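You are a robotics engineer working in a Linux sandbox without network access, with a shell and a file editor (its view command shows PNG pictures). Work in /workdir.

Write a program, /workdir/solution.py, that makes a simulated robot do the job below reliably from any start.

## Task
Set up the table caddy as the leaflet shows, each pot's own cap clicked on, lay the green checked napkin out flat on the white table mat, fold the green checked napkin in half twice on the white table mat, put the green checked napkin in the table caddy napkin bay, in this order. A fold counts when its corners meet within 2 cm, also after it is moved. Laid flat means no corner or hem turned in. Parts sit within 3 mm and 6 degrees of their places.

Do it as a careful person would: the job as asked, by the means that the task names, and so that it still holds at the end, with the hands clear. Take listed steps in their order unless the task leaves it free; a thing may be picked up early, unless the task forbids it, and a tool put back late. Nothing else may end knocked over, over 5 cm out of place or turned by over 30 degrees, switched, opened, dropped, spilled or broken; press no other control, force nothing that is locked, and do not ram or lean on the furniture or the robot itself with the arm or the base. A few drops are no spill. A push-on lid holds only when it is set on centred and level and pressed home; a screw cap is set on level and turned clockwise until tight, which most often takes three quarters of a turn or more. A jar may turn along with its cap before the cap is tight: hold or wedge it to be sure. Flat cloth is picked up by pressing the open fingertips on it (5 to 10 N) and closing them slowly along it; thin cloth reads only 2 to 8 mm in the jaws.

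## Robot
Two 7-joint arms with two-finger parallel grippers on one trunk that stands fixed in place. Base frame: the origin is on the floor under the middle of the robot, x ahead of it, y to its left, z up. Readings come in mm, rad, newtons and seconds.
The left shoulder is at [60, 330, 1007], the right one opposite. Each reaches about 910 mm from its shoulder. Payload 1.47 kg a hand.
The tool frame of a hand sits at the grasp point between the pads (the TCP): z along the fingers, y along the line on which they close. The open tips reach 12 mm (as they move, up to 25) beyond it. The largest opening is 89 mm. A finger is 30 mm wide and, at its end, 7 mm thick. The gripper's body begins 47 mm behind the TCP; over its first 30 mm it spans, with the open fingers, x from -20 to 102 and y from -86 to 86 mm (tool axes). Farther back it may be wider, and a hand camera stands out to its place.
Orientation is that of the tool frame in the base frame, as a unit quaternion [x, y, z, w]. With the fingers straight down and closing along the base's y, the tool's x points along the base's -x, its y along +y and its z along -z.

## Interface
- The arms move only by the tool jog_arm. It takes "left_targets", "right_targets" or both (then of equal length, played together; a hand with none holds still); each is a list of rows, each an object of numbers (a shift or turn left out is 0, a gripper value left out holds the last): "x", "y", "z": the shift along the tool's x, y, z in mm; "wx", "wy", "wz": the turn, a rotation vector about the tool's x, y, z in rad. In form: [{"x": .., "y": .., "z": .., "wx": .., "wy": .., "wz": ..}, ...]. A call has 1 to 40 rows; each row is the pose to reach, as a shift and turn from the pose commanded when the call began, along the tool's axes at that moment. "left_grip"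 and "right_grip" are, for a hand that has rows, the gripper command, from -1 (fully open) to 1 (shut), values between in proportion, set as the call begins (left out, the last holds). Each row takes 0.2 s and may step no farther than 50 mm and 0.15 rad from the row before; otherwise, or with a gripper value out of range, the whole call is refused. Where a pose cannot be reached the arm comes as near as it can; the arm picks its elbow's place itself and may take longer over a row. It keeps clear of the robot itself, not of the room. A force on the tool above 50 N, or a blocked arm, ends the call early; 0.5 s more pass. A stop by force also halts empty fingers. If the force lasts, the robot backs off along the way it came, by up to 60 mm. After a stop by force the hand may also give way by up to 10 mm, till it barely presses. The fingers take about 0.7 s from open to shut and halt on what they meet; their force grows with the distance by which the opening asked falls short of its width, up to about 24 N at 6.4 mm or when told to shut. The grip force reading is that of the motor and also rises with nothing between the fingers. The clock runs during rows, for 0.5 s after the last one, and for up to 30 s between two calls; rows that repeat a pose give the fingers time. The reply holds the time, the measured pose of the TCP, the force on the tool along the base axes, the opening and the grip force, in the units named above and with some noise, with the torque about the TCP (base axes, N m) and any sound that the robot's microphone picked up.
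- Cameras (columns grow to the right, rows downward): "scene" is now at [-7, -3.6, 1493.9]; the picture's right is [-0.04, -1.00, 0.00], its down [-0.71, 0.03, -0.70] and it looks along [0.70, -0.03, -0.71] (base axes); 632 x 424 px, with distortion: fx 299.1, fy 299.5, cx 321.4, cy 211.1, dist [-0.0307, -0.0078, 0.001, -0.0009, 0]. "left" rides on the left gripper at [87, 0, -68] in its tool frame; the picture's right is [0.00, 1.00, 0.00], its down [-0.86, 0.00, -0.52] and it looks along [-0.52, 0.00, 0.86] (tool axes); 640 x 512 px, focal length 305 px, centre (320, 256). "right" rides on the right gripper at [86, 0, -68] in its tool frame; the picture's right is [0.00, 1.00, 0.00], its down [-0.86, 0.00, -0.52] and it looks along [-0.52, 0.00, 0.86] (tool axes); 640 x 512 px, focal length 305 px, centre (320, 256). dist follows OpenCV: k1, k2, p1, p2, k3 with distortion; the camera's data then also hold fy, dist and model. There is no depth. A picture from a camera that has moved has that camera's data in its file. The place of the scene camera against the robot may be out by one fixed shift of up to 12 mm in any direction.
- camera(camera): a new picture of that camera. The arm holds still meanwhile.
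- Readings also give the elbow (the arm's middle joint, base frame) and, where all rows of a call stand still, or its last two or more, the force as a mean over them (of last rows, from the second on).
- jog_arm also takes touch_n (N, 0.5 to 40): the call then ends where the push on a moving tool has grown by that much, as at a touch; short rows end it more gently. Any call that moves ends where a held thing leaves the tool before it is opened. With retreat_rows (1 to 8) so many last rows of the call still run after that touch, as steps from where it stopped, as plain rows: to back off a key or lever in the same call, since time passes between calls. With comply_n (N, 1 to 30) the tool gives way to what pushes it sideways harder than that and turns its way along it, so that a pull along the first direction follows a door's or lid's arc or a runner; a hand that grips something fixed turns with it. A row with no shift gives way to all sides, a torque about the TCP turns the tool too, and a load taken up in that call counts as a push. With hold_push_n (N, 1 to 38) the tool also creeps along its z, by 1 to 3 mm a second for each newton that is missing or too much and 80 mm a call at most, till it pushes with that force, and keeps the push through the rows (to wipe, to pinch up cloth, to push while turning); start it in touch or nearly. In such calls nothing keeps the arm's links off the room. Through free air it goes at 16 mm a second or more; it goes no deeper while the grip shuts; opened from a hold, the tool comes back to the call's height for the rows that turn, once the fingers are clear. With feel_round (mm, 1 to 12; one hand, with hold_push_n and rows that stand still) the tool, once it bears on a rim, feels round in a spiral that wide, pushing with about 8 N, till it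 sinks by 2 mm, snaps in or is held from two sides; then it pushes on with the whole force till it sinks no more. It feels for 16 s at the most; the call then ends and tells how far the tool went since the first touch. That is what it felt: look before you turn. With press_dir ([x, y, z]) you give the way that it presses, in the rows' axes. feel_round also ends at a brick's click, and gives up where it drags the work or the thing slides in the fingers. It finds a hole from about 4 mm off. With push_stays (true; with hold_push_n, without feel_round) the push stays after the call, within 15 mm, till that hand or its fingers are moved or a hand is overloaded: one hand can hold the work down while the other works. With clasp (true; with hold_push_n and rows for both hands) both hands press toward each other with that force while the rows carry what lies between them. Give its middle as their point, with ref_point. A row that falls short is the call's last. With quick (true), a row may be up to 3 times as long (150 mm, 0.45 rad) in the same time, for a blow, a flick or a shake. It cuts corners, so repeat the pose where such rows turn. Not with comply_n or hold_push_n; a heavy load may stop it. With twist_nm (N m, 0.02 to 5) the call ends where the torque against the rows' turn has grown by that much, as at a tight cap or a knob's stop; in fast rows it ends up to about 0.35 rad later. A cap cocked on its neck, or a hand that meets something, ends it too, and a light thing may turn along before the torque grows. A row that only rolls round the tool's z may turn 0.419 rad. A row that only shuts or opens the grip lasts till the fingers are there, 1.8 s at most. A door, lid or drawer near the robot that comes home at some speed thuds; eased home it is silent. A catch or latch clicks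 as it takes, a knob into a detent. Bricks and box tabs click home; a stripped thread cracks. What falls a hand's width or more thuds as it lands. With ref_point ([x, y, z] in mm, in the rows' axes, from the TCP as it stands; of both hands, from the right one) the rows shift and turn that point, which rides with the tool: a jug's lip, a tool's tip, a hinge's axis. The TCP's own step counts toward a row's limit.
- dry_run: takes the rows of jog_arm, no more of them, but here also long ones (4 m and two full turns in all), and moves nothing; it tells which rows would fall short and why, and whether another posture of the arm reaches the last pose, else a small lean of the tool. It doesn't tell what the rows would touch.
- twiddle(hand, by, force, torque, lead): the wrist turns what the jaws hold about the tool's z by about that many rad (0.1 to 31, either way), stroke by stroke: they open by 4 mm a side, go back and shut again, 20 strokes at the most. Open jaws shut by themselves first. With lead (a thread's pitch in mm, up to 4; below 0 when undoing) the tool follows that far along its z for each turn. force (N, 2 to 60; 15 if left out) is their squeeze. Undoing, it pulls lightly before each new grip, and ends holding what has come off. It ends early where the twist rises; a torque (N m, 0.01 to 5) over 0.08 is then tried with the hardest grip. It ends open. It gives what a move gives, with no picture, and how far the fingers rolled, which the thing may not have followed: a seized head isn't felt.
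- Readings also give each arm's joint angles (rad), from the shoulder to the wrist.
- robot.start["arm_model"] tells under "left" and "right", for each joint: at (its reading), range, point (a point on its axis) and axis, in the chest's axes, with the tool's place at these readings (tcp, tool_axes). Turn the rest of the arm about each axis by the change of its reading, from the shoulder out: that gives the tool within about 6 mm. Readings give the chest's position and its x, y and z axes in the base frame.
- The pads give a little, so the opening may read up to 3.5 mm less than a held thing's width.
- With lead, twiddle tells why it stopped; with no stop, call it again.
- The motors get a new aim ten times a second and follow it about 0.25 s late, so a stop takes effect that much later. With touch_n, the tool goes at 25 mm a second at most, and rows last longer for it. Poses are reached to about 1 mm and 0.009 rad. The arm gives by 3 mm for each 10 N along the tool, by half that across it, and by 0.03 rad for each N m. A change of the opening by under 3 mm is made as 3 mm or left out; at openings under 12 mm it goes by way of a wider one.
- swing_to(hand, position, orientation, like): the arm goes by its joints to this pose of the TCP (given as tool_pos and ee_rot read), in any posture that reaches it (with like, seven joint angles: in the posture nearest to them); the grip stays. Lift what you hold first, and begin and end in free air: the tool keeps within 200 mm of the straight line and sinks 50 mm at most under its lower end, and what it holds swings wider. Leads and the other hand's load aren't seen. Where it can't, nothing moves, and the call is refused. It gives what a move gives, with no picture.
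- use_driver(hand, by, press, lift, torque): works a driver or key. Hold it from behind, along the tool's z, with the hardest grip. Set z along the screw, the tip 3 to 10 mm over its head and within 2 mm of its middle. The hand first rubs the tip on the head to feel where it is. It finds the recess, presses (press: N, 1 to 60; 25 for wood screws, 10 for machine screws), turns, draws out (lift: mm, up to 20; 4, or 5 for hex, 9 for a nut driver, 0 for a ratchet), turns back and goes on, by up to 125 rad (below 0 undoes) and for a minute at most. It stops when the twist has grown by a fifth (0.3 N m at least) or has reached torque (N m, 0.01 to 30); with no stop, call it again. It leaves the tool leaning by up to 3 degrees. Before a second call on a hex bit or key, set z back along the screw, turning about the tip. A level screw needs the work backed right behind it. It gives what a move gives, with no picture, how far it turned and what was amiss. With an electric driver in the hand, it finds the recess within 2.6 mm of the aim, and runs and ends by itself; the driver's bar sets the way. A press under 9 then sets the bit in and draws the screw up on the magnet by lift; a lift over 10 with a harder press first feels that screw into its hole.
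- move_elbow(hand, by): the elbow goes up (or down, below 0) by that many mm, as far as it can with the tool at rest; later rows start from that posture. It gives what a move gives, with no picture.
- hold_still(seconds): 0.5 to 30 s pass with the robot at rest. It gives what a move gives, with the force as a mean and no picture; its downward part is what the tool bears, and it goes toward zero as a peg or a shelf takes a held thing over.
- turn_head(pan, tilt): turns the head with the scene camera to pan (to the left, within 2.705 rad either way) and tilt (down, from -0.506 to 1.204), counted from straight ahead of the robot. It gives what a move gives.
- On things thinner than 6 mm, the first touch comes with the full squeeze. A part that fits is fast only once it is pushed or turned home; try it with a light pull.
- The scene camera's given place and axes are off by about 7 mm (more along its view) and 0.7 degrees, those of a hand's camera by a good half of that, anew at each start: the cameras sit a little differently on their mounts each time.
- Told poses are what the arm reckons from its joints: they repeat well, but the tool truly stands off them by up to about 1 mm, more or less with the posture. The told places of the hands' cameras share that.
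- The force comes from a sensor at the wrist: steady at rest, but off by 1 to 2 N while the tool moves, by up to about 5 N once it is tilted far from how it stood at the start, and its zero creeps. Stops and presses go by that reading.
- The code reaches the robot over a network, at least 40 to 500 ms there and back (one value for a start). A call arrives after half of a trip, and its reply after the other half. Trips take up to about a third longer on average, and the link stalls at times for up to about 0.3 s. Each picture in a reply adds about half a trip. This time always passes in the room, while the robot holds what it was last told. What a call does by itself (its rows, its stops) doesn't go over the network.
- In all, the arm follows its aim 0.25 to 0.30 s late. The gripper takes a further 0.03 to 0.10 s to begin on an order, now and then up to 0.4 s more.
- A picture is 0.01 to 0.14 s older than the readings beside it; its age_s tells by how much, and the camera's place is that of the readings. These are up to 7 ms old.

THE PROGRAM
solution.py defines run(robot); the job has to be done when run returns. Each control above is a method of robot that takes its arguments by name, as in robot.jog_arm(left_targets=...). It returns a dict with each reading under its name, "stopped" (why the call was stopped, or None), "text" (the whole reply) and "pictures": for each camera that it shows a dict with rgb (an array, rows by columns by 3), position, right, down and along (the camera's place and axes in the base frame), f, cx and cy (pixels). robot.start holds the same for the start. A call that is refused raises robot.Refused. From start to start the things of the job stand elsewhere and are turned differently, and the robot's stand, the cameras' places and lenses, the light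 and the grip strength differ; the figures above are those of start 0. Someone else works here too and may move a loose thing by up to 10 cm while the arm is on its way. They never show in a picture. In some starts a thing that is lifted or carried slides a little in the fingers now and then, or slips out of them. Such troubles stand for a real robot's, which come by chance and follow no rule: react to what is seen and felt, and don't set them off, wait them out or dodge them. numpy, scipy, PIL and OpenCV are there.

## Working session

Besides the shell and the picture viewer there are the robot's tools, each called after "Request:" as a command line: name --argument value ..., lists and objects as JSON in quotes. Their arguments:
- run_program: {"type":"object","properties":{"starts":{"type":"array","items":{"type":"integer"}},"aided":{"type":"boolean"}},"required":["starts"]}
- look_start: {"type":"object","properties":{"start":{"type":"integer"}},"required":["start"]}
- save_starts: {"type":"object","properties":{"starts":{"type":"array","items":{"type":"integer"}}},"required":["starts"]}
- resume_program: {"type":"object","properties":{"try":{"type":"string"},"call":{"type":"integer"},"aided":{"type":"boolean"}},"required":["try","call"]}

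Start 0 reads:
time: 0.0
left_tool_pos: [370.1, 129.3, 1083.0]
left_ee_rot: [-0.002, 1.0, -0.001, -0.001]
left_force: [0.0, 0.0, 0.0]
left_ft_torque: [0.0, 0.0, 0.0]
left_grip_width: 88.8
left_grip_force: 0.1
left_joint angles: [1.066, -0.405, -0.393, 2.072, -0.15, 1.45, -2.417]
left_elbow: [43.1, 401.9, 1295.2]
right_tool_pos: [317.8, -636.1, 1057.4]
right_ee_rot: [0.001, 1.0, 0.001, 0.0]
right_force: [0.0, 0.0, 0.0]
right_ft_torque: [0.0, 0.0, 0.0]
right_grip_width: 88.8
right_grip_force: 0.1
right_joint angles: [-0.222, -0.321, -0.555, 2.054, -0.169, 1.368, 2.424]
right_elbow: [5.0, -346.0, 1299.2]
chest position: [-0.2, 0.0, 1006.9]
chest axes: [[1.0, -0.0004, 0.0], [0.0004, 1.0, 0.0], [0.0, 0.0, 1.0]]
head pan, tilt: [-0.038, 0.794]
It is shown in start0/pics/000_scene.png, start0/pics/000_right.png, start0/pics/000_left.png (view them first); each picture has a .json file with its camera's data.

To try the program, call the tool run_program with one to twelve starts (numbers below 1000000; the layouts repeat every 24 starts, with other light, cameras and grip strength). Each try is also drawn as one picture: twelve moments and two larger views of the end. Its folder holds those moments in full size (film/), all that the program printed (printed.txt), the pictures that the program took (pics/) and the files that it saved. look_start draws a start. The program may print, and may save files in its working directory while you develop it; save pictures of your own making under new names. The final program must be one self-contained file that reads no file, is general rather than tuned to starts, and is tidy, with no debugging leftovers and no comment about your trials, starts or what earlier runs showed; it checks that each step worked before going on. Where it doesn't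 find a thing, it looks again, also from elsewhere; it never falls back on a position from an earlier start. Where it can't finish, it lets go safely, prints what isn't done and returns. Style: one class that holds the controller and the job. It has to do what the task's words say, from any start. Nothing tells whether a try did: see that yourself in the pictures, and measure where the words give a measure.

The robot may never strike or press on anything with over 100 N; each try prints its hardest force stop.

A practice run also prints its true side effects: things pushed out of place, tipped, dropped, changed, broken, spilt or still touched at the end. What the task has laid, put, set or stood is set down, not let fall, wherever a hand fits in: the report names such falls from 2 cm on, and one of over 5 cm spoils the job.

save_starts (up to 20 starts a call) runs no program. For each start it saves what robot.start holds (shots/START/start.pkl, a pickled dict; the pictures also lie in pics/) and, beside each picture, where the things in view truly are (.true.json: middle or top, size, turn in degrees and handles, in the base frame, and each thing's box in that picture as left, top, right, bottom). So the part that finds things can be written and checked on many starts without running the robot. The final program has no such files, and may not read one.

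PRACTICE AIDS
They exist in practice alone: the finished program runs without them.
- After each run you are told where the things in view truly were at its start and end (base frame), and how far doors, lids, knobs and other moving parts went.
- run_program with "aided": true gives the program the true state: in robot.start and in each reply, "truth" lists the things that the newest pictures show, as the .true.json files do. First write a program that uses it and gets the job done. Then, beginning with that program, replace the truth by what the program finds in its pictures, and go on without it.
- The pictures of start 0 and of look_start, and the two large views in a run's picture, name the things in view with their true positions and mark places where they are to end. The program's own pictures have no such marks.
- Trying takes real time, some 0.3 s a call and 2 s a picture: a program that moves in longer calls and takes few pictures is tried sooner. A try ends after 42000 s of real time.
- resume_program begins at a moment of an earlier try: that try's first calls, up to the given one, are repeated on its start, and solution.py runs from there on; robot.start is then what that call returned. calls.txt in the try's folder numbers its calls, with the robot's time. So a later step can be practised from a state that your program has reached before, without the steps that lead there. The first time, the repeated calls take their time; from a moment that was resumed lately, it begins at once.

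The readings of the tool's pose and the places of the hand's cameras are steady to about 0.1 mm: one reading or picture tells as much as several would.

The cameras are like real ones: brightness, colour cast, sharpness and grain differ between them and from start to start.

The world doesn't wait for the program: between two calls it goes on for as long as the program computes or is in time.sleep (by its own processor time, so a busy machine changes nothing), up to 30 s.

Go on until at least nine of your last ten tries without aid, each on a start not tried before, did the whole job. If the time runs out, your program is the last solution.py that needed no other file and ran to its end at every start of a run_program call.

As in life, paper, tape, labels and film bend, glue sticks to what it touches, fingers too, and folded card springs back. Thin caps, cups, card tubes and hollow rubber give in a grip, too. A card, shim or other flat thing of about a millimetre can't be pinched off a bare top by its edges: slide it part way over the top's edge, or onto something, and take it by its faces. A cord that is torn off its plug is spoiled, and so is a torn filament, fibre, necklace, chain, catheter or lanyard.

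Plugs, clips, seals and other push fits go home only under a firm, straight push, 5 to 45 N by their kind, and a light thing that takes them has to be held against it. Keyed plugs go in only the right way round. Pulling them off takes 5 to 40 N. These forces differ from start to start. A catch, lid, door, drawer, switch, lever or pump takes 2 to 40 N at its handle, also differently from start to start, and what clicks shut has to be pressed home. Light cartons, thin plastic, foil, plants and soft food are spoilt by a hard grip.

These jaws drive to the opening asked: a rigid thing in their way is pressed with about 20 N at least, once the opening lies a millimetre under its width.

```bash
cd /workdir; ls -laR . | head -60; cat start0/pics/*.json; nproc; python3 --version; pip list 2>/dev/null
```

```text
.:
total 16
drwxr-xr-x  4 agent agent 4096 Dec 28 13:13 .
drwxr-xr-x 22 root  root  4096 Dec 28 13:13 ..
drwxr-xr-x  2 agent agent 4096 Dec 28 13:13 pics
drwxr-xr-x  3 agent agent 4096 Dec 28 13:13 start0

./pics:
total 8
drwxr-xr-x 2 agent agent 4096 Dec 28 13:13 .
drwxr-xr-x 4 agent agent 4096 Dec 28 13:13 ..

./start0:
total 12
drwxr-xr-x 3 agent agent 4096 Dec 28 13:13 .
drwxr-xr-x 4 agent agent 4096 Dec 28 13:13 ..
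drwxr-xr-x 2 agent agent 4096 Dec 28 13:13 pics

./start0/pics:
total 1072
drwxr-xr-x 2 agent agent   4096 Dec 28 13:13 .
drwxr-xr-x 3 agent agent   4096 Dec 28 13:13 ..
-rw-r--r-- 1 agent agent    191 Jan  1  1970 000_left.json
-rw-r--r-- 1 agent agent 383869 Jan  1  1970 000_left.png
-rw-r--r-- 1 agent agent    194 Jan  1  1970 000_right.json
-rw-r--r-- 1 agent agent 353524 Jan  1  1970 000_right.png
-rw-r--r-- 1 agent agent    274 Jan  1  1970 000_scene.json
-rw-r--r-- 1 agent agent 331887 Jan  1  1970 000_scene.png
{"position": [283.1, 129.2, 1151.7], "right": [-0.0017, 1.0, -0.0005], "down": [0.856, 0.0016, 0.517], "along": [0.517, 0.0005, -0.8559], "f": 305.3, "cx": 320.0, "cy": 256.0, "age_s": 0.045}{"position": [231.7, -636.3, 1125.2], "right": [0.0025, 1.0, 0.0032], "down": [0.8556, -0.0038, 0.5178], "along": [0.5178, 0.0015, -0.8556], "f": 305.3, "cx": 320.0, "cy": 256.0, "age_s": 0.039}{"position": [-7.0, -3.6, 1493.9], "right": [-0.0387, -0.9993, 0.0], "down": [-0.7124, 0.0276, -0.7013], "along": [0.7007, -0.0272, -0.7129], "f": 299.1, "cx": 321.4, "cy": 211.1, "fy": 299.5, "dist": [-0.0307, -0.0078, 0.001, -0.0009, 0], "model": "radial", "age_s": 0.015}2
Python 3.13.15
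```

View /workdir/start0/pics/000_scene.png

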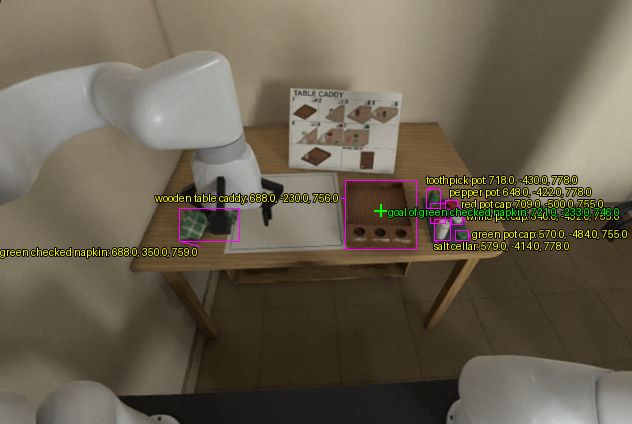

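View /workdir/start0/pics/000_right.png

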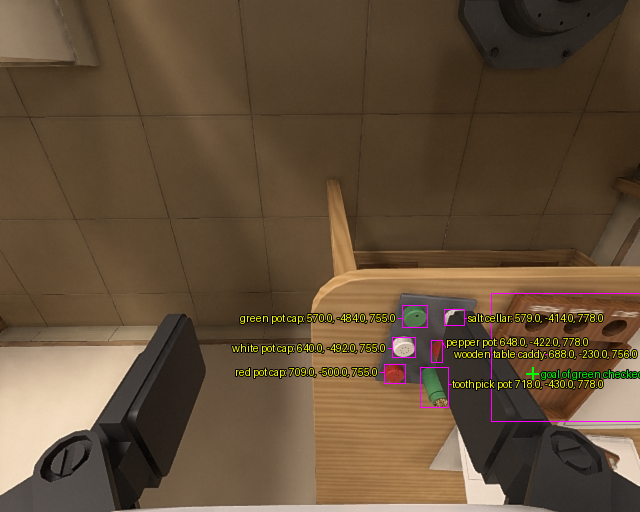

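View /workdir/start0/pics/000_left.png

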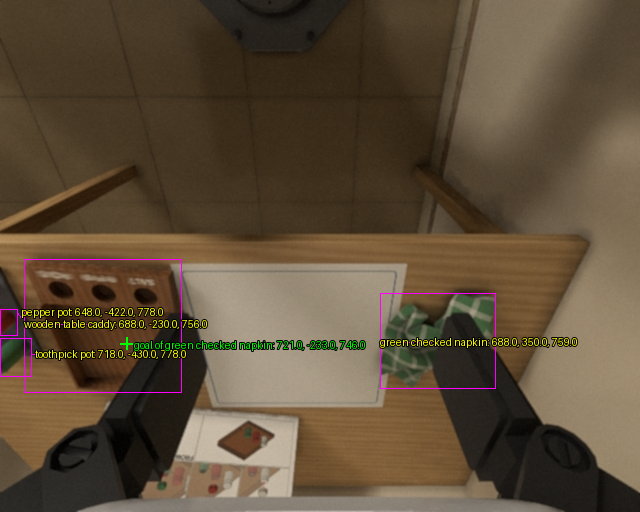

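Request:
save_starts --starts '[0,1,2,3,4,5,6,7,8,9,10,11]'

```text
shots/0: start.pkl, pics/000_scene.true.json, pics/000_right.true.json, pics/000_left.true.json
shots/1: start.pkl, pics/000_scene.true.json, pics/000_right.true.json, pics/000_left.true.json
shots/2: start.pkl, pics/000_scene.true.json, pics/000_right.true.json, pics/000_left.true.json
shots/3: start.pkl, pics/000_scene.true.json, pics/000_right.true.json, pics/000_left.true.json
shots/4: start.pkl, pics/000_scene.true.json, pics/000_right.true.json, pics/000_left.true.json
shots/5: start.pkl, pics/000_scene.true.json, pics/000_right.true.json, pics/000_left.true.json
shots/6: start.pkl, pics/000_scene.true.json, pics/000_right.true.json, pics/000_left.true.json
shots/7: start.pkl, pics/000_scene.true.json, pics/000_right.true.json, pics/000_left.true.json
shots/8: start.pkl, pics/000_scene.true.json, pics/000_right.true.json, pics/000_left.true.json
shots/9: start.pkl, pics/000_scene.true.json, pics/000_right.true.json, pics/000_left.true.json
shots/10: start.pkl, pics/000_scene.true.json, pics/000_right.true.json, pics/000_left.true.json
shots/11: start.pkl, pics/000_scene.true.json, pics/000_right.true.json, pics/000_left.true.json
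```

Request:
look_start --start 1

```text
time: 0.0
left_tool_pos: [439.6, 145.5, 1022.9]
left_ee_rot: [0.0, 1.0, 0.0, 0.0]
left_force: [0.0, 0.0, 0.0]
left_ft_torque: [0.0, 0.0, 0.0]
left_grip_width: 88.7
left_grip_force: 0.1
left_joint angles: [0.7, -0.195, -0.227, 2.082, -0.047, 1.25, -2.651]
left_elbow: [63.0, 343.1, 1304.0]
right_tool_pos: [317.9, -636.5, 1014.7]
right_ee_rot: [-0.001, 1.0, 0.0, -0.001]
right_force: [0.0, 0.0, 0.0]
right_ft_torque: [0.0, 0.0, 0.0]
right_grip_width: 88.7
right_grip_force: 0.0
right_joint angles: [-0.375, -0.288, -0.442, 2.169, -0.129, 1.237, 2.382]
right_elbow: [17.0, -337.0, 1301.0]
chest position: [-0.1, 0.1, 1006.9]
chest axes: [[1.0, -0.0004, 0.0], [0.0004, 1.0, 0.0], [0.0, 0.0, 1.0]]
head pan, tilt: [-0.119, 0.7]
pictures: runs/002_start1/pics/000_scene.png, runs/002_start1/pics/000_right.png, runs/002_start1/pics/000_left.png
```

```bash
cd /workdir; for i in 0 1; do cat shots/$i/pics/000_scene.true.json; echo; done; python3 -c "
import pickle
d=pickle.load(open('shots/0/start.pkl','rb'))
for k,v in d.items():
    if k=='pictures':
        for c,p in v.items(): print(c,{a:(b.shape if a=='rgb' else b) for a,b in p.items()})
    else: print(k,repr(v))
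"; python3 -c "
import numpy, scipy, cv2, PIL; print(numpy.__version__, scipy.__version__, cv2.__version__, PIL.__version__)"; python3 -c "import matplotlib"; free -g
```

```text
{"time_s": 0.0, "things": [{"name": "wooden table caddy", "centre": [688.0, -230.0, 756.0], "size": [216.0, 284.0, 32.0], "yaw": -96.0, "tilt": 0, "foot_top_z": [740.0, 772.0], "box": [345, 180, 416, 249]}, {"name": "salt cellar", "centre": [579.0, -414.0, 778.0], "size": [36.0, 36.0, 60.0], "yaw": 173.0, "tilt": 0, "foot_top_z": [748.0, 808.0], "box": [434, 219, 450, 240]}, {"name": "pepper pot", "centre": [648.0, -422.0, 778.0], "size": [36.0, 36.0, 60.0], "yaw": 173.0, "tilt": 0, "foot_top_z": [748.0, 808.0], "box": [430, 203, 445, 223]}, {"name": "toothpick pot", "centre": [718.0, -430.0, 778.0], "size": [36.0, 36.0, 60.0], "yaw": 173.0, "tilt": 0, "foot_top_z": [748.0, 808.0], "box": [426, 189, 440, 208]}, {"name": "white pot cap", "centre": [640.0, -492.0, 755.0], "size": [36.0, 36.0, 14.0], "yaw": 173.0, "tilt": 0, "foot_top_z": [748.0, 762.0], "box": [451, 214, 462, 224]}, {"name": "red pot cap", "centre": [709.0, -500.0, 755.0], "size": [36.0, 36.0, 14.0], "yaw": 173.0, "tilt": 0, "foot_top_z": [748.0, 762.0], "box": [445, 200, 457, 209]}, {"name": "green pot cap", "centre": [570.0, -484.0, 755.0], "size": [36.0, 36.0, 14.0], "yaw": 173.0, "tilt": 0, "foot_top_z": [748.0, 762.0], "box": [455, 230, 468, 240]}, {"name": "green checked napkin", "centre": [688.0, 350.0, 759.0], "corners": [[773.0, 246.0, 756.0], [836.0, 318.0, 755.0], [687.0, 427.0, 741.0], [598.0, 368.0, 755.0]], "top_z": 806.0, "own_corners": [[692.0, 364.0, 741.0], [604.0, 409.0, 741.0], [657.0, 300.0, 741.0], [834.0, 322.0, 741.0]], "lies_open": 0.25, "box": [179, 208, 239, 241]}, {"name": "white table mat", "top": [735.0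, 79.0, 740.0], "size": [380.0, 380.0], "yaw": -90.0}, {"name": "table caddy napkin bay", "top": [721.0, -233.0, 746.0], "size": [200.0, 202.0], "yaw": -96.0}]}
{"time_s": 0.0, "things": [{"name": "wooden table caddy", "centre": [696.0, -240.0, 756.0], "size": [216.0, 284.0, 32.0], "yaw": -78.0, "tilt": 0, "foot_top_z": [740.0, 772.0], "box": [321, 206, 428, 298]}, {"name": "salt cellar", "centre": [605.0, -418.0, 778.0], "size": [36.0, 36.0, 60.0], "yaw": 180.0, "tilt": 0, "foot_top_z": [748.0, 808.0], "box": [432, 248, 450, 271]}, {"name": "pepper pot", "centre": [675.0, -418.0, 778.0], "size": [36.0, 36.0, 60.0], "yaw": 180.0, "tilt": 0, "foot_top_z": [748.0, 808.0], "box": [425, 230, 440, 252]}, {"name": "toothpick pot", "centre": [745.0, -418.0, 778.0], "size": [36.0, 36.0, 60.0], "yaw": 180.0, "tilt": 0, "foot_top_z": [748.0, 808.0], "box": [417, 215, 431, 236]}, {"name": "white pot cap", "centre": [675.0, -488.0, 755.0], "size": [36.0, 36.0, 14.0], "yaw": 180.0, "tilt": 0, "foot_top_z": [748.0, 762.0], "box": [447, 238, 460, 250]}, {"name": "red pot cap", "centre": [745.0, -488.0, 755.0], "size": [36.0, 36.0, 14.0], "yaw": 180.0, "tilt": 0, "foot_top_z": [748.0, 762.0], "box": [438, 223, 451, 234]}, {"name": "green pot cap", "centre": [605.0, -488.0, 755.0], "size": [36.0, 36.0, 14.0], "yaw": 180.0, "tilt": 0, "foot_top_z": [748.0, 762.0], "box": [456, 256, 470, 268]}, {"name": "green checked napkin", "centre": [688.0, 350.0, 759.0], "corners": [[773.0, 246.0, 756.0], [836.0, 318.0, 755.0], [687.0, 427.0, 741.0], [598.0, 368.0, 755.0]], "top_z": 806.0, "own_corners": [[692.0, 364.0, 741.0], [604.0, 409.0, 741.0], [657.0, 300.0, 741.0], [834.0, 322.0, 741.0]], "lies_open": 0.25, "box": [129, 255, 203, 298]}, {"name": "white table mat", "top": [735.0, 79.0, 740.0],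 "size": [380.0, 380.0], "yaw": -90.0}, {"name": "table caddy napkin bay", "top": [728.0, -233.0, 746.0], "size": [200.0, 202.0], "yaw": -78.0}]}
stopped None
text 'time: 0.0\nleft_tool_pos: [370.1, 129.3, 1083.0]\nleft_ee_rot: [-0.002, 1.0, -0.001, -0.001]\nleft_force: [0.0, 0.0, 0.0]\nleft_ft_torque: [0.0, 0.0, 0.0]\nleft_grip_width: 88.8\nleft_grip_force: 0.1\nleft_joint angles: [1.066, -0.405, -0.393, 2.072, -0.15, 1.45, -2.417]\nleft_elbow: [43.1, 401.9, 1295.2]\nright_tool_pos: [317.8, -636.1, 1057.4]\nright_ee_rot: [0.001, 1.0, 0.001, 0.0]\nright_force: [0.0, 0.0, 0.0]\nright_ft_torque: [0.0, 0.0, 0.0]\nright_grip_width: 88.8\nright_grip_force: 0.1\nright_joint angles: [-0.222, -0.321, -0.555, 2.054, -0.169, 1.368, 2.424]\nright_elbow: [5.0, -346.0, 1299.2]\nchest position: [-0.2, 0.0, 1006.9]\nchest axes: [[1.0, -0.0004, 0.0], [0.0004, 1.0, 0.0], [0.0, 0.0, 1.0]]\nhead pan, tilt: [-0.038, 0.794]'
time 0.0
left_tool_pos [370.1, 129.3, 1083.0]
left_ee_rot [-0.002, 1.0, -0.001, -0.001]
left_force [0.0, 0.0, 0.0]
left_ft_torque [0.0, 0.0, 0.0]
left_grip_width 88.8
left_grip_force 0.1
left_joint angles [1.066, -0.405, -0.393, 2.072, -0.15, 1.45, -2.417]
left_elbow [43.1, 401.9, 1295.2]
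right_tool_pos [317.8, -636.1, 1057.4]
right_ee_rot [0.001, 1.0, 0.001, 0.0]
right_force [0.0, 0.0, 0.0]
right_ft_torque [0.0, 0.0, 0.0]
right_grip_width 88.8
right_grip_force 0.1
right_joint angles [-0.222, -0.321, -0.555, 2.054, -0.169, 1.368, 2.424]
right_elbow [5.0, -346.0, 1299.2]
chest position [-0.2, 0.0, 1006.9]
chest axes [[1.0, -0.0004, 0.0], [0.0004, 1.0, 0.0], [0.0, 0.0, 1.0]]
head pan, tilt [-0.038, 0.794]
scene {'position': array([  -7. ,   -3.6, 1493.9]), 'right': array([-0.0387, -0.9993,  0.    ]), 'down': array([-0.7124,  0.0276, -0.7013]), 'along': array([ 0.7007, -0.0272, -0.7129]), 'f': 299.1, 'cx': 321.4, 'cy': 211.1, 'fy': 299.5, 'dist': array([-0.0307, -0.0078,  0.001 , -0.0009,  0.    ]), 'model': 'radial', 'age_s': 0.015, 'rgb': (424, 632, 3)}
right {'position': array([ 231.7, -636.3, 1125.2]), 'right': array([0.0025, 1.    , 0.0032]), 'down': array([ 0.8556, -0.0038,  0.5178]), 'along': array([ 0.5178,  0.0015, -0.8556]), 'f': 305.3, 'cx': 320.0, 'cy': 256.0, 'age_s': 0.039, 'rgb': (512, 640, 3)}
left {'position': array([ 283.1,  129.2, 1151.7]), 'right': array([-1.7e-03,  1.0e+00, -5.0e-04]), 'down': array([0.856 , 0.0016, 0.517 ]), 'along': array([ 5.170e-01,  5.000e-04, -8.559e-01]), 'f': 305.3, 'cx': 320.0, 'cy': 256.0, 'age_s': 0.045, 'rgb': (512, 640, 3)}
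arm_model {'left': {'at': [1.0664, -0.40544, -0.39218, 2.07136, -0.1508, 1.44967, -2.41693], 'range': [[-3.05433, 3.05433], [-2.02458, 2.05949], [-3.05433, 3.05433], [-0.05236, 3.15905], [-3.05433, 3.05433], [-1.65806, 3.10669], [-3.05433, 3.05433]], 'point': [[60.0, 330.0, 0.0], [60.0, 330.0, 0.0], [4.1, 431.2, 269.2], [43.3, 401.8, 288.4], [313.2, 179.9, 322.9], [313.2, 179.9, 322.9], [370.2, 129.6, 225.9]], 'axis': [[0.0, 0.0, -1.0], [0.8754, 0.4833, 0.0], [0.1906, -0.3453, -0.9189], [0.6392, 0.7542, -0.1508], [-0.7452, 0.6558, 0.1213], [0.6605, 0.7508, -0.0016], [0.0014, 0.001, 1.0]], 'slides': [False, False, False, False, False, False, False], 'tcp': [370.0, 129.5, 76.1], 'tool_axes': [[-1.0, -0.0031, 0.0014], [-0.0031, 1.0, -0.001], [-0.0014, -0.001, -1.0]]}, 'right': {'at': [-0.22148, -0.32044, -0.55432, 2.05408, -0.1686, 1.36747, 2.42479], 'range': [[-3.05433, 3.05433], [-2.02458, 2.05949], [-3.05433, 3.05433], [-0.05236, 3.15905], [-3.05433, 3.05433], [-1.65806, 3.10669], [-3.05433, 3.05433]], 'point': [[60.0, -330.0, 0.0], [60.0, -330.0, 0.0], [-30.0, -309.7, 278.1], [5.2, -346.0, 292.1], [260.9, -586.6, 297.1], [260.9, -586.6, 297.1], [318.1, -636.4, 200.0]], 'axis': [[0.0, 0.0, 1.0], [0.2197, 0.9756, 0.0], [-0.3073, 0.0692, 0.9491], [0.6741, 0.7198, 0.1658], [0.7375, -0.6438, -0.2038], [0.6578, 0.7532, 0.0015], [-0.0005, 0.0024, -1.0]], 'slides': [False, False, False, False, False, False, False], 'tcp': [318.1, -636.0, 50.2], 'tool_axes': [[-1.0, 0.0011, 0.0005], [0.0011, 1.0, 0.0024], [-0.0005, 0.0024, -1.0]]}}
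2.3.5 1.16.1 4.12.0 12.3.0
               total        used        free      shared  buff/cache   available
Mem:               3           0           3           0           0           3
Swap:              0           0           0Traceback (most recent call last):
  File "<string>", line 1, in <module>
    import matplotlib
ModuleNotFoundError: No module named 'matplotlib'
```

Request:
save_starts --starts '[12,13,14,15,16,17,18,19,20,21,22,23]'

```text
shots/12: start.pkl, pics/000_scene.true.json, pics/000_right.true.json, pics/000_left.true.json
shots/13: start.pkl, pics/000_scene.true.json, pics/000_right.true.json, pics/000_left.true.json
shots/14: start.pkl, pics/000_scene.true.json, pics/000_right.true.json, pics/000_left.true.json
shots/15: start.pkl, pics/000_scene.true.json, pics/000_right.true.json, pics/000_left.true.json
shots/16: start.pkl, pics/000_scene.true.json, pics/000_right.true.json, pics/000_left.true.json
shots/17: start.pkl, pics/000_scene.true.json, pics/000_right.true.json, pics/000_left.true.json
shots/18: start.pkl, pics/000_scene.true.json, pics/000_right.true.json, pics/000_left.true.json
shots/19: start.pkl, pics/000_scene.true.json, pics/000_right.true.json, pics/000_left.true.json
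shots/20: start.pkl, pics/000_scene.true.json, pics/000_right.true.json, pics/000_left.true.json
shots/21: start.pkl, pics/000_scene.true.json, pics/000_right.true.json, pics/000_left.true.json
shots/22: start.pkl, pics/000_scene.true.json, pics/000_right.true.json, pics/000_left.true.json
shots/23: start.pkl, pics/000_scene.true.json, pics/000_right.true.json, pics/000_left.true.json
```

```bash
cd /workdir; mkdir -p tools view; cat > tools/starts.py <<'E'
import pickle, json, numpy as np, cv2
ims=[]
for i in range(24):
    d=pickle.load(open(f'shots/{i}/start.pkl','rb'))
    t=json.load(open(f'shots/{i}/pics/000_scene.true.json'))
    print('==',i,d['left_tool_pos'],d['right_tool_pos'],d['head pan, tilt'], d['pictures']['scene']['rgb'].shape, d['pictures']['scene']['f'],d['pictures']['scene']['position'], d['chest position'])
    for th in t['things']:
        print('   ',th['name'],th.get('centre',th.get('top')),th.get('yaw'),th.get('size') if i<3 or 'mat' in th['name'] or 'bay' in th['name'] else '',th.get('own_corners',''),th.get('lies_open',''),th.get('top_z',''))
    im=d['pictures']['scene']['rgb'][:,:,::-1].copy()
    im=cv2.resize(im,(632,424))
    cv2.putText(im,str(i),(5,25),0,0.8,(0,255,255),2)
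    ims.append(im)
for k in range(4):
    s=ims[k*6:k*6+6]
    cv2.imwrite(f'view/starts{k}.png',np.vstack([np.hstack(s[:3]),np.hstack(s[3:])]))
E
python3 tools/starts.py
```

```text
== 0 [370.1, 129.3, 1083.0] [317.8, -636.1, 1057.4] [-0.038, 0.794] (424, 632, 3) 299.1 [  -7.    -3.6 1493.9] [-0.2, 0.0, 1006.9]
    wooden table caddy [688.0, -230.0, 756.0] -96.0 [216.0, 284.0, 32.0]   
    salt cellar [579.0, -414.0, 778.0] 173.0 [36.0, 36.0, 60.0]   
    pepper pot [648.0, -422.0, 778.0] 173.0 [36.0, 36.0, 60.0]   
    toothpick pot [718.0, -430.0, 778.0] 173.0 [36.0, 36.0, 60.0]   
    white pot cap [640.0, -492.0, 755.0] 173.0 [36.0, 36.0, 14.0]   
    red pot cap [709.0, -500.0, 755.0] 173.0 [36.0, 36.0, 14.0]   
    green pot cap [570.0, -484.0, 755.0] 173.0 [36.0, 36.0, 14.0]   
    green checked napkin [688.0, 350.0, 759.0] None None [[692.0, 364.0, 741.0], [604.0, 409.0, 741.0], [657.0, 300.0, 741.0], [834.0, 322.0, 741.0]] 0.25 806.0
    white table mat [735.0, 79.0, 740.0] -90.0 [380.0, 380.0]   
    table caddy napkin bay [721.0, -233.0, 746.0] -96.0 [200.0, 202.0]   
== 1 [439.6, 145.5, 1022.9] [317.9, -636.5, 1014.7] [-0.119, 0.7] (424, 632, 3) 350.5 [  -2.3  -11.8 1503.1] [-0.1, 0.1, 1006.9]
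    wooden table caddy [696.0, -240.0, 756.0] -78.0 [216.0, 284.0, 32.0]   
    salt cellar [605.0, -418.0, 778.0] 180.0 [36.0, 36.0, 60.0]   
    pepper pot [675.0, -418.0, 778.0] 180.0 [36.0, 36.0, 60.0]   
    toothpick pot [745.0, -418.0, 778.0] 180.0 [36.0, 36.0, 60.0]   
    white pot cap [675.0, -488.0, 755.0] 180.0 [36.0, 36.0, 14.0]   
    red pot cap [745.0, -488.0, 755.0] 180.0 [36.0, 36.0, 14.0]   
    green pot cap [605.0, -488.0, 755.0] 180.0 [36.0, 36.0, 14.0]   
    green checked napkin [688.0, 350.0, 759.0] None None [[692.0, 364.0, 741.0], [604.0, 409.0, 741.0], [657.0, 300.0, 741.0], [834.0, 322.0, 741.0]] 0.25 806.0
    white table mat [735.0, 79.0, 740.0] -90.0 [380.0, 380.0]   
    table caddy napkin bay [728.0, -233.0, 746.0] -78.0 [200.0, 202.0]   
== 2 [434.8, 159.1, 1021.0] [319.6, -634.9, 981.9] [0.047, 0.632] (424, 632, 3) 296.2 [1.5000e+00 4.9000e+00 1.5101e+03] [0.0, 0.1, 1007.0]
    wooden table caddy [729.0, -226.0, 756.0] -98.0 [216.0, 284.0, 32.0]   
    salt cellar [620.0, -430.0, 778.0] -173.0 [36.0, 36.0, 60.0]   
    pepper pot [689.0, -422.0, 778.0] -173.0 [36.0, 36.0, 60.0]   
    toothpick pot [759.0, -414.0, 778.0] -173.0 [36.0, 36.0, 60.0]   
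    white pot cap [697.0, -491.0, 755.0] -173.0 [36.0, 36.0, 14.0]   
    red pot cap [767.0, -483.0, 755.0] -173.0 [36.0, 36.0, 14.0]   
    green pot cap [628.0, -499.0, 755.0] -173.0 [36.0, 36.0, 14.0]   
    green checked napkin [688.0, 350.0, 759.0] None None [[692.0, 364.0, 741.0], [604.0, 409.0, 741.0], [657.0, 300.0, 741.0], [834.0, 322.0, 741.0]] 0.25 806.0
    white table mat [735.0, 79.0, 740.0] -90.0 [380.0, 380.0]   
    table caddy napkin bay [762.0, -231.0, 746.0] -98.0 [200.0, 202.0]   
== 3 [382.6, 84.7, 1080.3] [319.3, -634.9, 1012.1] [0.134, 0.689] (424, 632, 3) 290.9 [  -2.    13.5 1504.2] [0.1, 0.1, 1006.8]
    wooden table caddy [700.0, -219.0, 756.0] -100.0    
    salt cellar [574.0, -427.0, 778.0] -173.0    
    pepper pot [644.0, -418.0, 778.0] -173.0    
    toothpick pot [713.0, -410.0, 778.0] -173.0    
    white pot cap [652.0, -488.0, 755.0] -173.0    
    red pot cap [722.0, -479.0, 755.0] -173.0    
    green pot cap [583.0, -496.0, 755.0] -173.0    
    green checked napkin [688.0, 350.0, 759.0] None  [[692.0, 364.0, 741.0], [604.0, 409.0, 741.0], [657.0, 300.0, 741.0], [834.0, 322.0, 741.0]] 0.25 806.0
    white table mat [735.0, 79.0, 740.0] -90.0 [380.0, 380.0]   
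    table caddy napkin bay [733.0, -225.0, 746.0] -100.0 [200.0, 202.0]   
== 4 [449.5, 111.1, 1034.3] [322.4, -633.0, 1071.8] [-0.042, 0.796] (424, 632, 3) 292.2 [  -7.1   -4.  1493.8] [-0.0, 0.0, 1007.0]
    wooden table caddy [713.0, -215.0, 756.0] -83.0    
    salt cellar [606.0, -400.0, 778.0] 166.0    
    pepper pot [673.0, -417.0, 778.0] 166.0    
    toothpick pot [741.0, -434.0, 778.0] 166.0    
    white pot cap [656.0, -485.0, 755.0] 166.0    
    red pot cap [724.0, -502.0, 755.0] 166.0    
    green pot cap [589.0, -468.0, 755.0] 166.0    
    green checked napkin [688.0, 350.0, 759.0] None  [[692.0, 364.0, 741.0], [604.0, 409.0, 741.0], [657.0, 300.0, 741.0], [834.0, 322.0, 741.0]] 0.25 806.0
    white table mat [735.0, 79.0, 740.0] -90.0 [380.0, 380.0]   
    table caddy napkin bay [746.0, -210.0, 746.0] -83.0 [200.0, 202.0]   
== 5 [453.7, 87.8, 1028.6] [578.2, -261.2, 984.4] [-0.075, 0.789] (424, 632, 3) 322.3 [  -6.9   -7.2 1494.5] [0.2, 0.1, 1007.1]
    wooden table caddy [733.0, -250.0, 756.0] -91.0    
    salt cellar [605.0, -418.0, 778.0] 180.0    
    pepper pot [675.0, -418.0, 778.0] 180.0    
    toothpick pot [745.0, -418.0, 778.0] 180.0    
    white pot cap [675.0, -488.0, 755.0] 180.0    
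    red pot cap [745.0, -488.0, 755.0] 180.0    
    green pot cap [605.0, -488.0, 755.0] 180.0    
    green checked napkin [688.0, 350.0, 759.0] None  [[692.0, 364.0, 741.0], [604.0, 409.0, 741.0], [657.0, 300.0, 741.0], [834.0, 322.0, 741.0]] 0.25 806.0
    white table mat [735.0, 79.0, 740.0] -90.0 [380.0, 380.0]   
    table caddy napkin bay [766.0, -250.0, 746.0] -91.0 [200.0, 202.0]   
    little grey board [675.0, -453.0, 744.0] -90.0    
== 6 [438.7, 147.4, 1052.5] [319.7, -634.6, 1066.9] [0.012, 0.801] (424, 632, 3) 321.6 [-7.3000e+00  1.1000e+00  1.4933e+03] [0.0, 0.1, 1007.2]
    wooden table caddy [692.0, -217.0, 756.0] -82.0    
    salt cellar [600.0, -424.0, 778.0] -178.0    
    pepper pot [670.0, -422.0, 778.0] -178.0    
    toothpick pot [740.0, -420.0, 778.0] -178.0    
    white pot cap [672.0, -492.0, 755.0] -178.0    
    red pot cap [742.0, -490.0, 755.0] -178.0    
    green pot cap [602.0, -494.0, 755.0] -178.0    
    green checked napkin [688.0, 350.0, 759.0] None  [[692.0, 364.0, 741.0], [604.0, 409.0, 741.0], [657.0, 300.0, 741.0], [834.0, 322.0, 741.0]] 0.25 806.0
    white table mat [735.0, 79.0, 740.0] -90.0 [380.0, 380.0]   
    table caddy napkin bay [725.0, -213.0, 746.0] -82.0 [200.0, 202.0]   
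== 7 [366.1, 139.0, 1082.4] [320.1, -634.6, 1056.1] [-0.023, 0.796] (424, 632, 3) 335.1 [  -7.1   -2.1 1493.8] [-0.0, 0.1, 1006.9]
    wooden table caddy [702.0, -218.0, 756.0] -71.0    
    salt cellar [603.0, -422.0, 778.0] -176.0    
    pepper pot [673.0, -418.0, 778.0] -176.0    
    toothpick pot [743.0, -413.0, 778.0] -176.0    
    white pot cap [678.0, -487.0, 755.0] -176.0    
    red pot cap [748.0, -483.0, 755.0] -176.0    
    green pot cap [608.0, -492.0, 755.0] -176.0    
    green checked napkin [688.0, 350.0, 759.0] None  [[692.0, 364.0, 741.0], [604.0, 409.0, 741.0], [657.0, 300.0, 741.0], [834.0, 322.0, 741.0]] 0.25 806.0
    white table mat [735.0, 79.0, 740.0] -90.0 [380.0, 380.0]   
    table caddy napkin bay [733.0, -208.0, 746.0] -71.0 [200.0, 202.0]   
== 8 [434.3, 161.0, 1010.7] [319.4, -635.1, 1072.9] [-0.01, 0.707] (424, 632, 3) 299.4 [-1.9000e+00 -1.1000e+00  1.5026e+03] [0.2, -0.1, 1007.1]
    wooden table caddy [725.0, -229.0, 756.0] -82.0    
    salt cellar [621.0, -428.0, 778.0] -172.0    
    pepper pot [691.0, -419.0, 778.0] -172.0    
    toothpick pot [760.0, -409.0, 778.0] -172.0    
    white pot cap [700.0, -488.0, 755.0] -172.0    
    red pot cap [770.0, -478.0, 755.0] -172.0    
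    green pot cap [631.0, -498.0, 755.0] -172.0    
    green checked napkin [688.0, 350.0, 759.0] None  [[692.0, 364.0, 741.0], [604.0, 409.0, 741.0], [657.0, 300.0, 741.0], [834.0, 322.0, 741.0]] 0.25 806.0
    white table mat [735.0, 79.0, 740.0] -90.0 [380.0, 380.0]   
    table caddy napkin bay [758.0, -224.0, 746.0] -82.0 [200.0, 202.0]   
== 9 [439.0, 145.7, 986.4] [316.2, -637.5, 1090.8] [-0.152, 0.684] (424, 632, 3) 310.1 [  -2.   -15.3 1504.8] [-0.1, -0.1, 1007.1]
    wooden table caddy [723.0, -243.0, 756.0] -93.0    
    salt cellar [581.0, -423.0, 778.0] 180.0    
    pepper pot [651.0, -423.0, 778.0] 180.0    
    toothpick pot [721.0, -423.0, 778.0] 180.0    
    white pot cap [650.0, -493.0, 755.0] 180.0    
    red pot cap [720.0, -493.0, 755.0] 180.0    
    green pot cap [580.0, -493.0, 755.0] 180.0    
    green checked napkin [688.0, 350.0, 759.0] None  [[692.0, 364.0, 741.0], [604.0, 409.0, 741.0], [657.0, 300.0, 741.0], [834.0, 322.0, 741.0]] 0.25 806.0
    white table mat [735.0, 79.0, 740.0] -90.0 [380.0, 380.0]   
    table caddy napkin bay [756.0, -245.0, 746.0] -93.0 [200.0, 202.0]   
== 10 [433.7, 161.0, 1030.5] [319.1, -635.1, 1065.6] [0.052, 0.646] (424, 632, 3) 344.2 [9.0000e-01 5.3000e+00 1.5087e+03] [0.2, -0.3, 1007.0]
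    wooden table caddy [707.0, -222.0, 756.0] -91.0    
    salt cellar [612.0, -418.0, 778.0] 177.0    
    pepper pot [682.0, -421.0, 778.0] 177.0    
    toothpick pot [752.0, -425.0, 778.0] 177.0    
    white pot cap [679.0, -491.0, 755.0] 177.0    
    red pot cap [749.0, -495.0, 755.0] 177.0    
    green pot cap [609.0, -488.0, 755.0] 177.0    
    green checked napkin [688.0, 350.0, 759.0] None  [[692.0, 364.0, 741.0], [604.0, 409.0, 741.0], [657.0, 300.0, 741.0], [834.0, 322.0, 741.0]] 0.25 806.0
    white table mat [735.0, 79.0, 740.0] -90.0 [380.0, 380.0]   
    table caddy napkin bay [740.0, -222.0, 746.0] -91.0 [200.0, 202.0]   
== 11 [380.9, 90.4, 1087.2] [406.7, -278.9, 1090.5] [0.002, 0.791] (424, 632, 3) 352.3 [-6.8000e+00  2.0000e-01  1.4943e+03] [-0.1, 0.1, 1006.9]
    wooden table caddy [711.0, -233.0, 756.0] -84.0    
    salt cellar [590.0, -408.0, 778.0] 171.0    
    pepper pot [659.0, -419.0, 778.0] 171.0    
    toothpick pot [728.0, -429.0, 778.0] 171.0    
    white pot cap [649.0, -488.0, 755.0] 171.0    
    red pot cap [718.0, -498.0, 755.0] 171.0    
    green pot cap [579.0, -478.0, 755.0] 171.0    
    green checked napkin [688.0, 350.0, 759.0] None  [[692.0, 364.0, 741.0], [604.0, 409.0, 741.0], [657.0, 300.0, 741.0], [834.0, 322.0, 741.0]] 0.25 806.0
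    white table mat [735.0, 79.0, 740.0] -90.0 [380.0, 380.0]   
    table caddy napkin bay [744.0, -229.0, 746.0] -84.0 [200.0, 202.0]   
== 12 [440.1, 144.2, 1023.8] [480.5, -219.9, 992.2] [0.077, 0.686] (424, 632, 3) 298.8 [-1.2000e+00  7.7000e+00  1.5045e+03] [-0.1, 0.0, 1007.0]
    wooden table caddy [705.0, -260.0, 756.0] -93.0    
    salt cellar [605.0, -418.0, 778.0] 180.0    
    pepper pot [675.0, -418.0, 778.0] 180.0    
    white pot cap [675.0, -488.0, 755.0] 180.0    
    red pot cap [745.0, -488.0, 755.0] 180.0    
    green pot cap [605.0, -488.0, 755.0] 180.0    
    green checked napkin [688.0, 350.0, 759.0] None  [[692.0, 364.0, 741.0], [604.0, 409.0, 741.0], [657.0, 300.0, 741.0], [834.0, 322.0, 741.0]] 0.25 806.0
    white table mat [735.0, 79.0, 740.0] -90.0 [380.0, 380.0]   
    table caddy napkin bay [738.0, -261.0, 746.0] -93.0 [200.0, 202.0]   
    little grey board [675.0, -453.0, 744.0] -90.0    
== 13 [433.0, 163.8, 1018.0] [317.0, -637.2, 1056.6] [0.012, 0.785] (424, 632, 3) 321.5 [-6.5000e+00  1.2000e+00  1.4947e+03] [-0.1, -0.0, 1007.0]
    wooden table caddy [696.0, -250.0, 756.0] -89.0    
    salt cellar [596.0, -407.0, 778.0] 175.0    
    pepper pot [666.0, -413.0, 778.0] 175.0    
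    toothpick pot [735.0, -420.0, 778.0] 175.0    
    white pot cap [659.0, -483.0, 755.0] 175.0    
    red pot cap [729.0, -490.0, 755.0] 175.0    
    green pot cap [589.0, -477.0, 755.0] 175.0    
    green checked napkin [688.0, 350.0, 759.0] None  [[692.0, 364.0, 741.0], [604.0, 409.0, 741.0], [657.0, 300.0, 741.0], [834.0, 322.0, 741.0]] 0.25 806.0
    white table mat [735.0, 79.0, 740.0] -90.0 [380.0, 380.0]   
    table caddy napkin bay [729.0, -249.0, 746.0] -89.0 [200.0, 202.0]   
== 14 [433.8, 160.4, 1069.8] [320.5, -634.3, 1045.0] [-0.033, 0.791] (424, 632, 3) 280.7 [  -6.8   -3.1 1494.4] [-0.1, -0.0, 1006.9]
    wooden table caddy [698.0, -219.0, 756.0] -84.0    
    salt cellar [610.0, -417.0, 778.0] -180.0    
    pepper pot [680.0, -417.0, 778.0] -180.0    
    toothpick pot [750.0, -416.0, 778.0] -180.0    
    white pot cap [681.0, -487.0, 755.0] -180.0    
    red pot cap [751.0, -486.0, 755.0] -180.0    
    green pot cap [611.0, -487.0, 755.0] -180.0    
    green checked napkin [688.0, 350.0, 759.0] None  [[692.0, 364.0, 741.0], [604.0, 409.0, 741.0], [657.0, 300.0, 741.0], [834.0, 322.0, 741.0]] 0.25 806.0
    white table mat [735.0, 79.0, 740.0] -90.0 [380.0, 380.0]   
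    table caddy napkin bay [731.0, -216.0, 746.0] -84.0 [200.0, 202.0]   
== 15 [430.1, 169.7, 1011.5] [320.0, -634.5, 1078.1] [0.098, 0.771] (424, 632, 3) 293.9 [  -6.1    9.5 1496.1] [-0.2, -0.2, 1006.9]
    wooden table caddy [704.0, -222.0, 756.0] -96.0    
    salt cellar [587.0, -405.0, 778.0] 167.0    
    pepper pot [655.0, -421.0, 778.0] 167.0    
    toothpick pot [723.0, -437.0, 778.0] 167.0    
    white pot cap [639.0, -489.0, 755.0] 167.0    
    red pot cap [707.0, -505.0, 755.0] 167.0    
    green pot cap [571.0, -473.0, 755.0] 167.0    
    green checked napkin [688.0, 350.0, 759.0] None  [[692.0, 364.0, 741.0], [604.0, 409.0, 741.0], [657.0, 300.0, 741.0], [834.0, 322.0, 741.0]] 0.25 806.0
    white table mat [735.0, 79.0, 740.0] -90.0 [380.0, 380.0]   
    table caddy napkin bay [737.0, -226.0, 746.0] -96.0 [200.0, 202.0]   
== 16 [438.4, 148.8, 1054.1] [321.3, -633.3, 1062.6] [-0.148, 0.74] (424, 632, 3) 346.5 [  -4.8  -14.5 1499.2] [-0.2, 0.1, 1006.9]
    wooden table caddy [732.0, -216.0, 756.0] -102.0    
    salt cellar [637.0, -404.0, 778.0] 163.0    
    pepper pot [704.0, -425.0, 778.0] 163.0    
    toothpick pot [771.0, -446.0, 778.0] 163.0    
    white pot cap [683.0, -492.0, 755.0] 163.0    
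    red pot cap [750.0, -513.0, 755.0] 163.0    
    green pot cap [616.0, -471.0, 755.0] 163.0    
    green checked napkin [688.0, 350.0, 759.0] None  [[692.0, 364.0, 741.0], [604.0, 409.0, 741.0], [657.0, 300.0, 741.0], [834.0, 322.0, 741.0]] 0.25 806.0
    white table mat [735.0, 79.0, 740.0] -90.0 [380.0, 380.0]   
    table caddy napkin bay [764.0, -223.0, 746.0] -102.0 [200.0, 202.0]   
== 17 [452.5, 95.9, 998.8] [320.2, -634.3, 1092.0] [-0.065, 0.805] (424, 632, 3) 286.4 [  -7.8   -6.2 1493. ] [-0.0, -0.0, 1007.1]
    wooden table caddy [688.0, -218.0, 756.0] -104.0    
    salt cellar [608.0, -417.0, 778.0] 177.0    
    pepper pot [677.0, -420.0, 778.0] 177.0    
    toothpick pot [747.0, -423.0, 778.0] 177.0    
    white pot cap [674.0, -490.0, 755.0] 177.0    
    red pot cap [744.0, -493.0, 755.0] 177.0    
    green pot cap [604.0, -487.0, 755.0] 177.0    
    green checked napkin [688.0, 350.0, 759.0] None  [[692.0, 364.0, 741.0], [604.0, 409.0, 741.0], [657.0, 300.0, 741.0], [834.0, 322.0, 741.0]] 0.25 806.0
    white table mat [735.0, 79.0, 740.0] -90.0 [380.0, 380.0]   
    table caddy napkin bay [720.0, -226.0, 746.0] -104.0 [200.0, 202.0]   
== 18 [377.0, 104.4, 1080.5] [317.6, -636.2, 1070.3] [-0.063, 0.796] (424, 632, 3) 294.2 [  -7.3   -6.  1493.8] [-0.1, -0.1, 1006.9]
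    wooden table caddy [731.0, -244.0, 756.0] -91.0    
    salt cellar [619.0, -434.0, 778.0] -171.0    
    pepper pot [688.0, -423.0, 778.0] -171.0    
    toothpick pot [757.0, -413.0, 778.0] -171.0    
    white pot cap [699.0, -493.0, 755.0] -171.0    
    red pot cap [768.0, -482.0, 755.0] -171.0    
    green pot cap [629.0, -503.0, 755.0] -171.0    
    green checked napkin [688.0, 350.0, 759.0] None  [[692.0, 364.0, 741.0], [604.0, 409.0, 741.0], [657.0, 300.0, 741.0], [834.0, 322.0, 741.0]] 0.25 806.0
    white table mat [735.0, 79.0, 740.0] -90.0 [380.0, 380.0]   
    table caddy napkin bay [764.0, -244.0, 746.0] -91.0 [200.0, 202.0]   
== 19 [435.9, 156.2, 1010.2] [548.7, -308.7, 1003.2] [0.002, 0.803] (424, 632, 3) 298.0 [-7.600e+00  2.000e-01  1.493e+03] [0.0, 0.1, 1007.1]
    wooden table caddy [696.0, -233.0, 756.0] -105.0    
    salt cellar [605.0, -418.0, 778.0] 180.0    
    pepper pot [675.0, -418.0, 778.0] 180.0    
    toothpick pot [745.0, -418.0, 778.0] 180.0    
    white pot cap [675.0, -488.0, 755.0] -180.0    
    red pot cap [745.0, -488.0, 755.0] -180.0    
    green pot cap [605.0, -488.0, 755.0] -180.0    
    green checked napkin [688.0, 351.0, 759.0] None  [[692.0, 364.0, 741.0], [603.0, 409.0, 741.0], [656.0, 300.0, 741.0], [834.0, 322.0, 741.0]] 0.25 806.0
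    white table mat [735.0, 79.0, 740.0] -90.0 [380.0, 380.0]   
    table caddy napkin bay [727.0, -242.0, 746.0] -105.0 [200.0, 202.0]   
    little grey board [675.0, -453.0, 744.0] -90.0    
== 20 [378.5, 100.9, 1075.4] [319.8, -634.3, 1080.0] [-0.068, 0.798] (424, 632, 3) 319.5 [  -7.4   -6.4 1493.6] [-0.0, -0.1, 1007.2]
    wooden table caddy [739.0, -227.0, 756.0] -99.0    
    salt cellar [605.0, -418.0, 778.0] 180.0    
    pepper pot [675.0, -418.0, 778.0] 180.0    
    toothpick pot [745.0, -418.0, 778.0] 180.0    
    white pot cap [675.0, -488.0, 755.0] 180.0    
    red pot cap [745.0, -488.0, 755.0] 180.0    
    green pot cap [605.0, -488.0, 755.0] 180.0    
    green checked napkin [688.0, 350.0, 759.0] None  [[692.0, 364.0, 741.0], [604.0, 409.0, 741.0], [657.0, 300.0, 741.0], [834.0, 322.0, 741.0]] 0.25 806.0
    white table mat [735.0, 79.0, 740.0] -90.0 [380.0, 380.0]   
    table caddy napkin bay [771.0, -232.0, 746.0] -99.0 [200.0, 202.0]   
== 21 [434.6, 159.8, 1068.2] [319.0, -635.4, 1035.9] [-0.002, 0.791] (424, 632, 3) 279.0 [-6.7000e+00 -2.0000e-01  1.4944e+03] [0.1, 0.1, 1006.9]
    wooden table caddy [723.0, -235.0, 756.0] -95.0    
    salt cellar [605.0, -418.0, 778.0] 180.0    
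    pepper pot [675.0, -418.0, 778.0] 180.0    
    toothpick pot [745.0, -418.0, 778.0] 180.0    
    white pot cap [675.0, -488.0, 755.0] 180.0    
    red pot cap [745.0, -488.0, 755.0] 180.0    
    green pot cap [605.0, -488.0, 755.0] 180.0    
    green checked napkin [688.0, 350.0, 759.0] None  [[692.0, 364.0, 741.0], [604.0, 409.0, 741.0], [657.0, 300.0, 741.0], [834.0, 322.0, 741.0]] 0.25 806.0
    white table mat [735.0, 79.0, 740.0] -90.0 [380.0, 380.0]   
    table caddy napkin bay [756.0, -237.0, 746.0] -95.0 [200.0, 202.0]   
== 22 [449.6, 109.6, 1026.8] [319.4, -635.0, 1000.8] [0.009, 0.789] (424, 632, 3) 335.4 [-6.7000e+00  9.0000e-01  1.4945e+03] [-0.2, 0.1, 1006.9]
    wooden table caddy [706.0, -224.0, 756.0] -92.0    
    salt cellar [605.0, -418.0, 778.0] 180.0    
    pepper pot [675.0, -418.0, 778.0] 180.0    
    toothpick pot [745.0, -418.0, 778.0] 180.0    
    white pot cap [675.0, -488.0, 755.0] 180.0    
    red pot cap [745.0, -488.0, 755.0] 180.0    
    green pot cap [605.0, -488.0, 755.0] 180.0    
    green checked napkin [688.0, 350.0, 759.0] None  [[692.0, 364.0, 741.0], [604.0, 409.0, 741.0], [657.0, 300.0, 741.0], [834.0, 322.0, 741.0]] 0.25 806.0
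    white table mat [735.0, 79.0, 740.0] -90.0 [380.0, 380.0]   
    table caddy napkin bay [739.0, -225.0, 746.0] -92.0 [200.0, 202.0]   
== 23 [371.1, 126.5, 1076.2] [315.4, -638.6, 1055.0] [-0.106, 0.819] (424, 632, 3) 338.6 [  -9.    -9.9 1491.7] [-0.0, 0.1, 1007.2]
    wooden table caddy [719.0, -264.0, 756.0] -89.0    
    salt cellar [605.0, -418.0, 778.0] 180.0    
    pepper pot [675.0, -418.0, 778.0] 180.0    
    toothpick pot [745.0, -418.0, 778.0] 180.0    
    white pot cap [675.0, -488.0, 755.0] 180.0    
    red pot cap [745.0, -488.0, 755.0] 180.0    
    green pot cap [605.0, -488.0, 755.0] 180.0    
    green checked napkin [688.0, 350.0, 759.0] None  [[692.0, 364.0, 741.0], [604.0, 409.0, 741.0], [657.0, 300.0, 741.0], [834.0, 322.0, 741.0]] 0.25 806.0
    white table mat [735.0, 79.0, 740.0] -90.0 [380.0, 380.0]   
    table caddy napkin bay [752.0, -263.0, 746.0] -89.0 [200.0, 202.0]   
```

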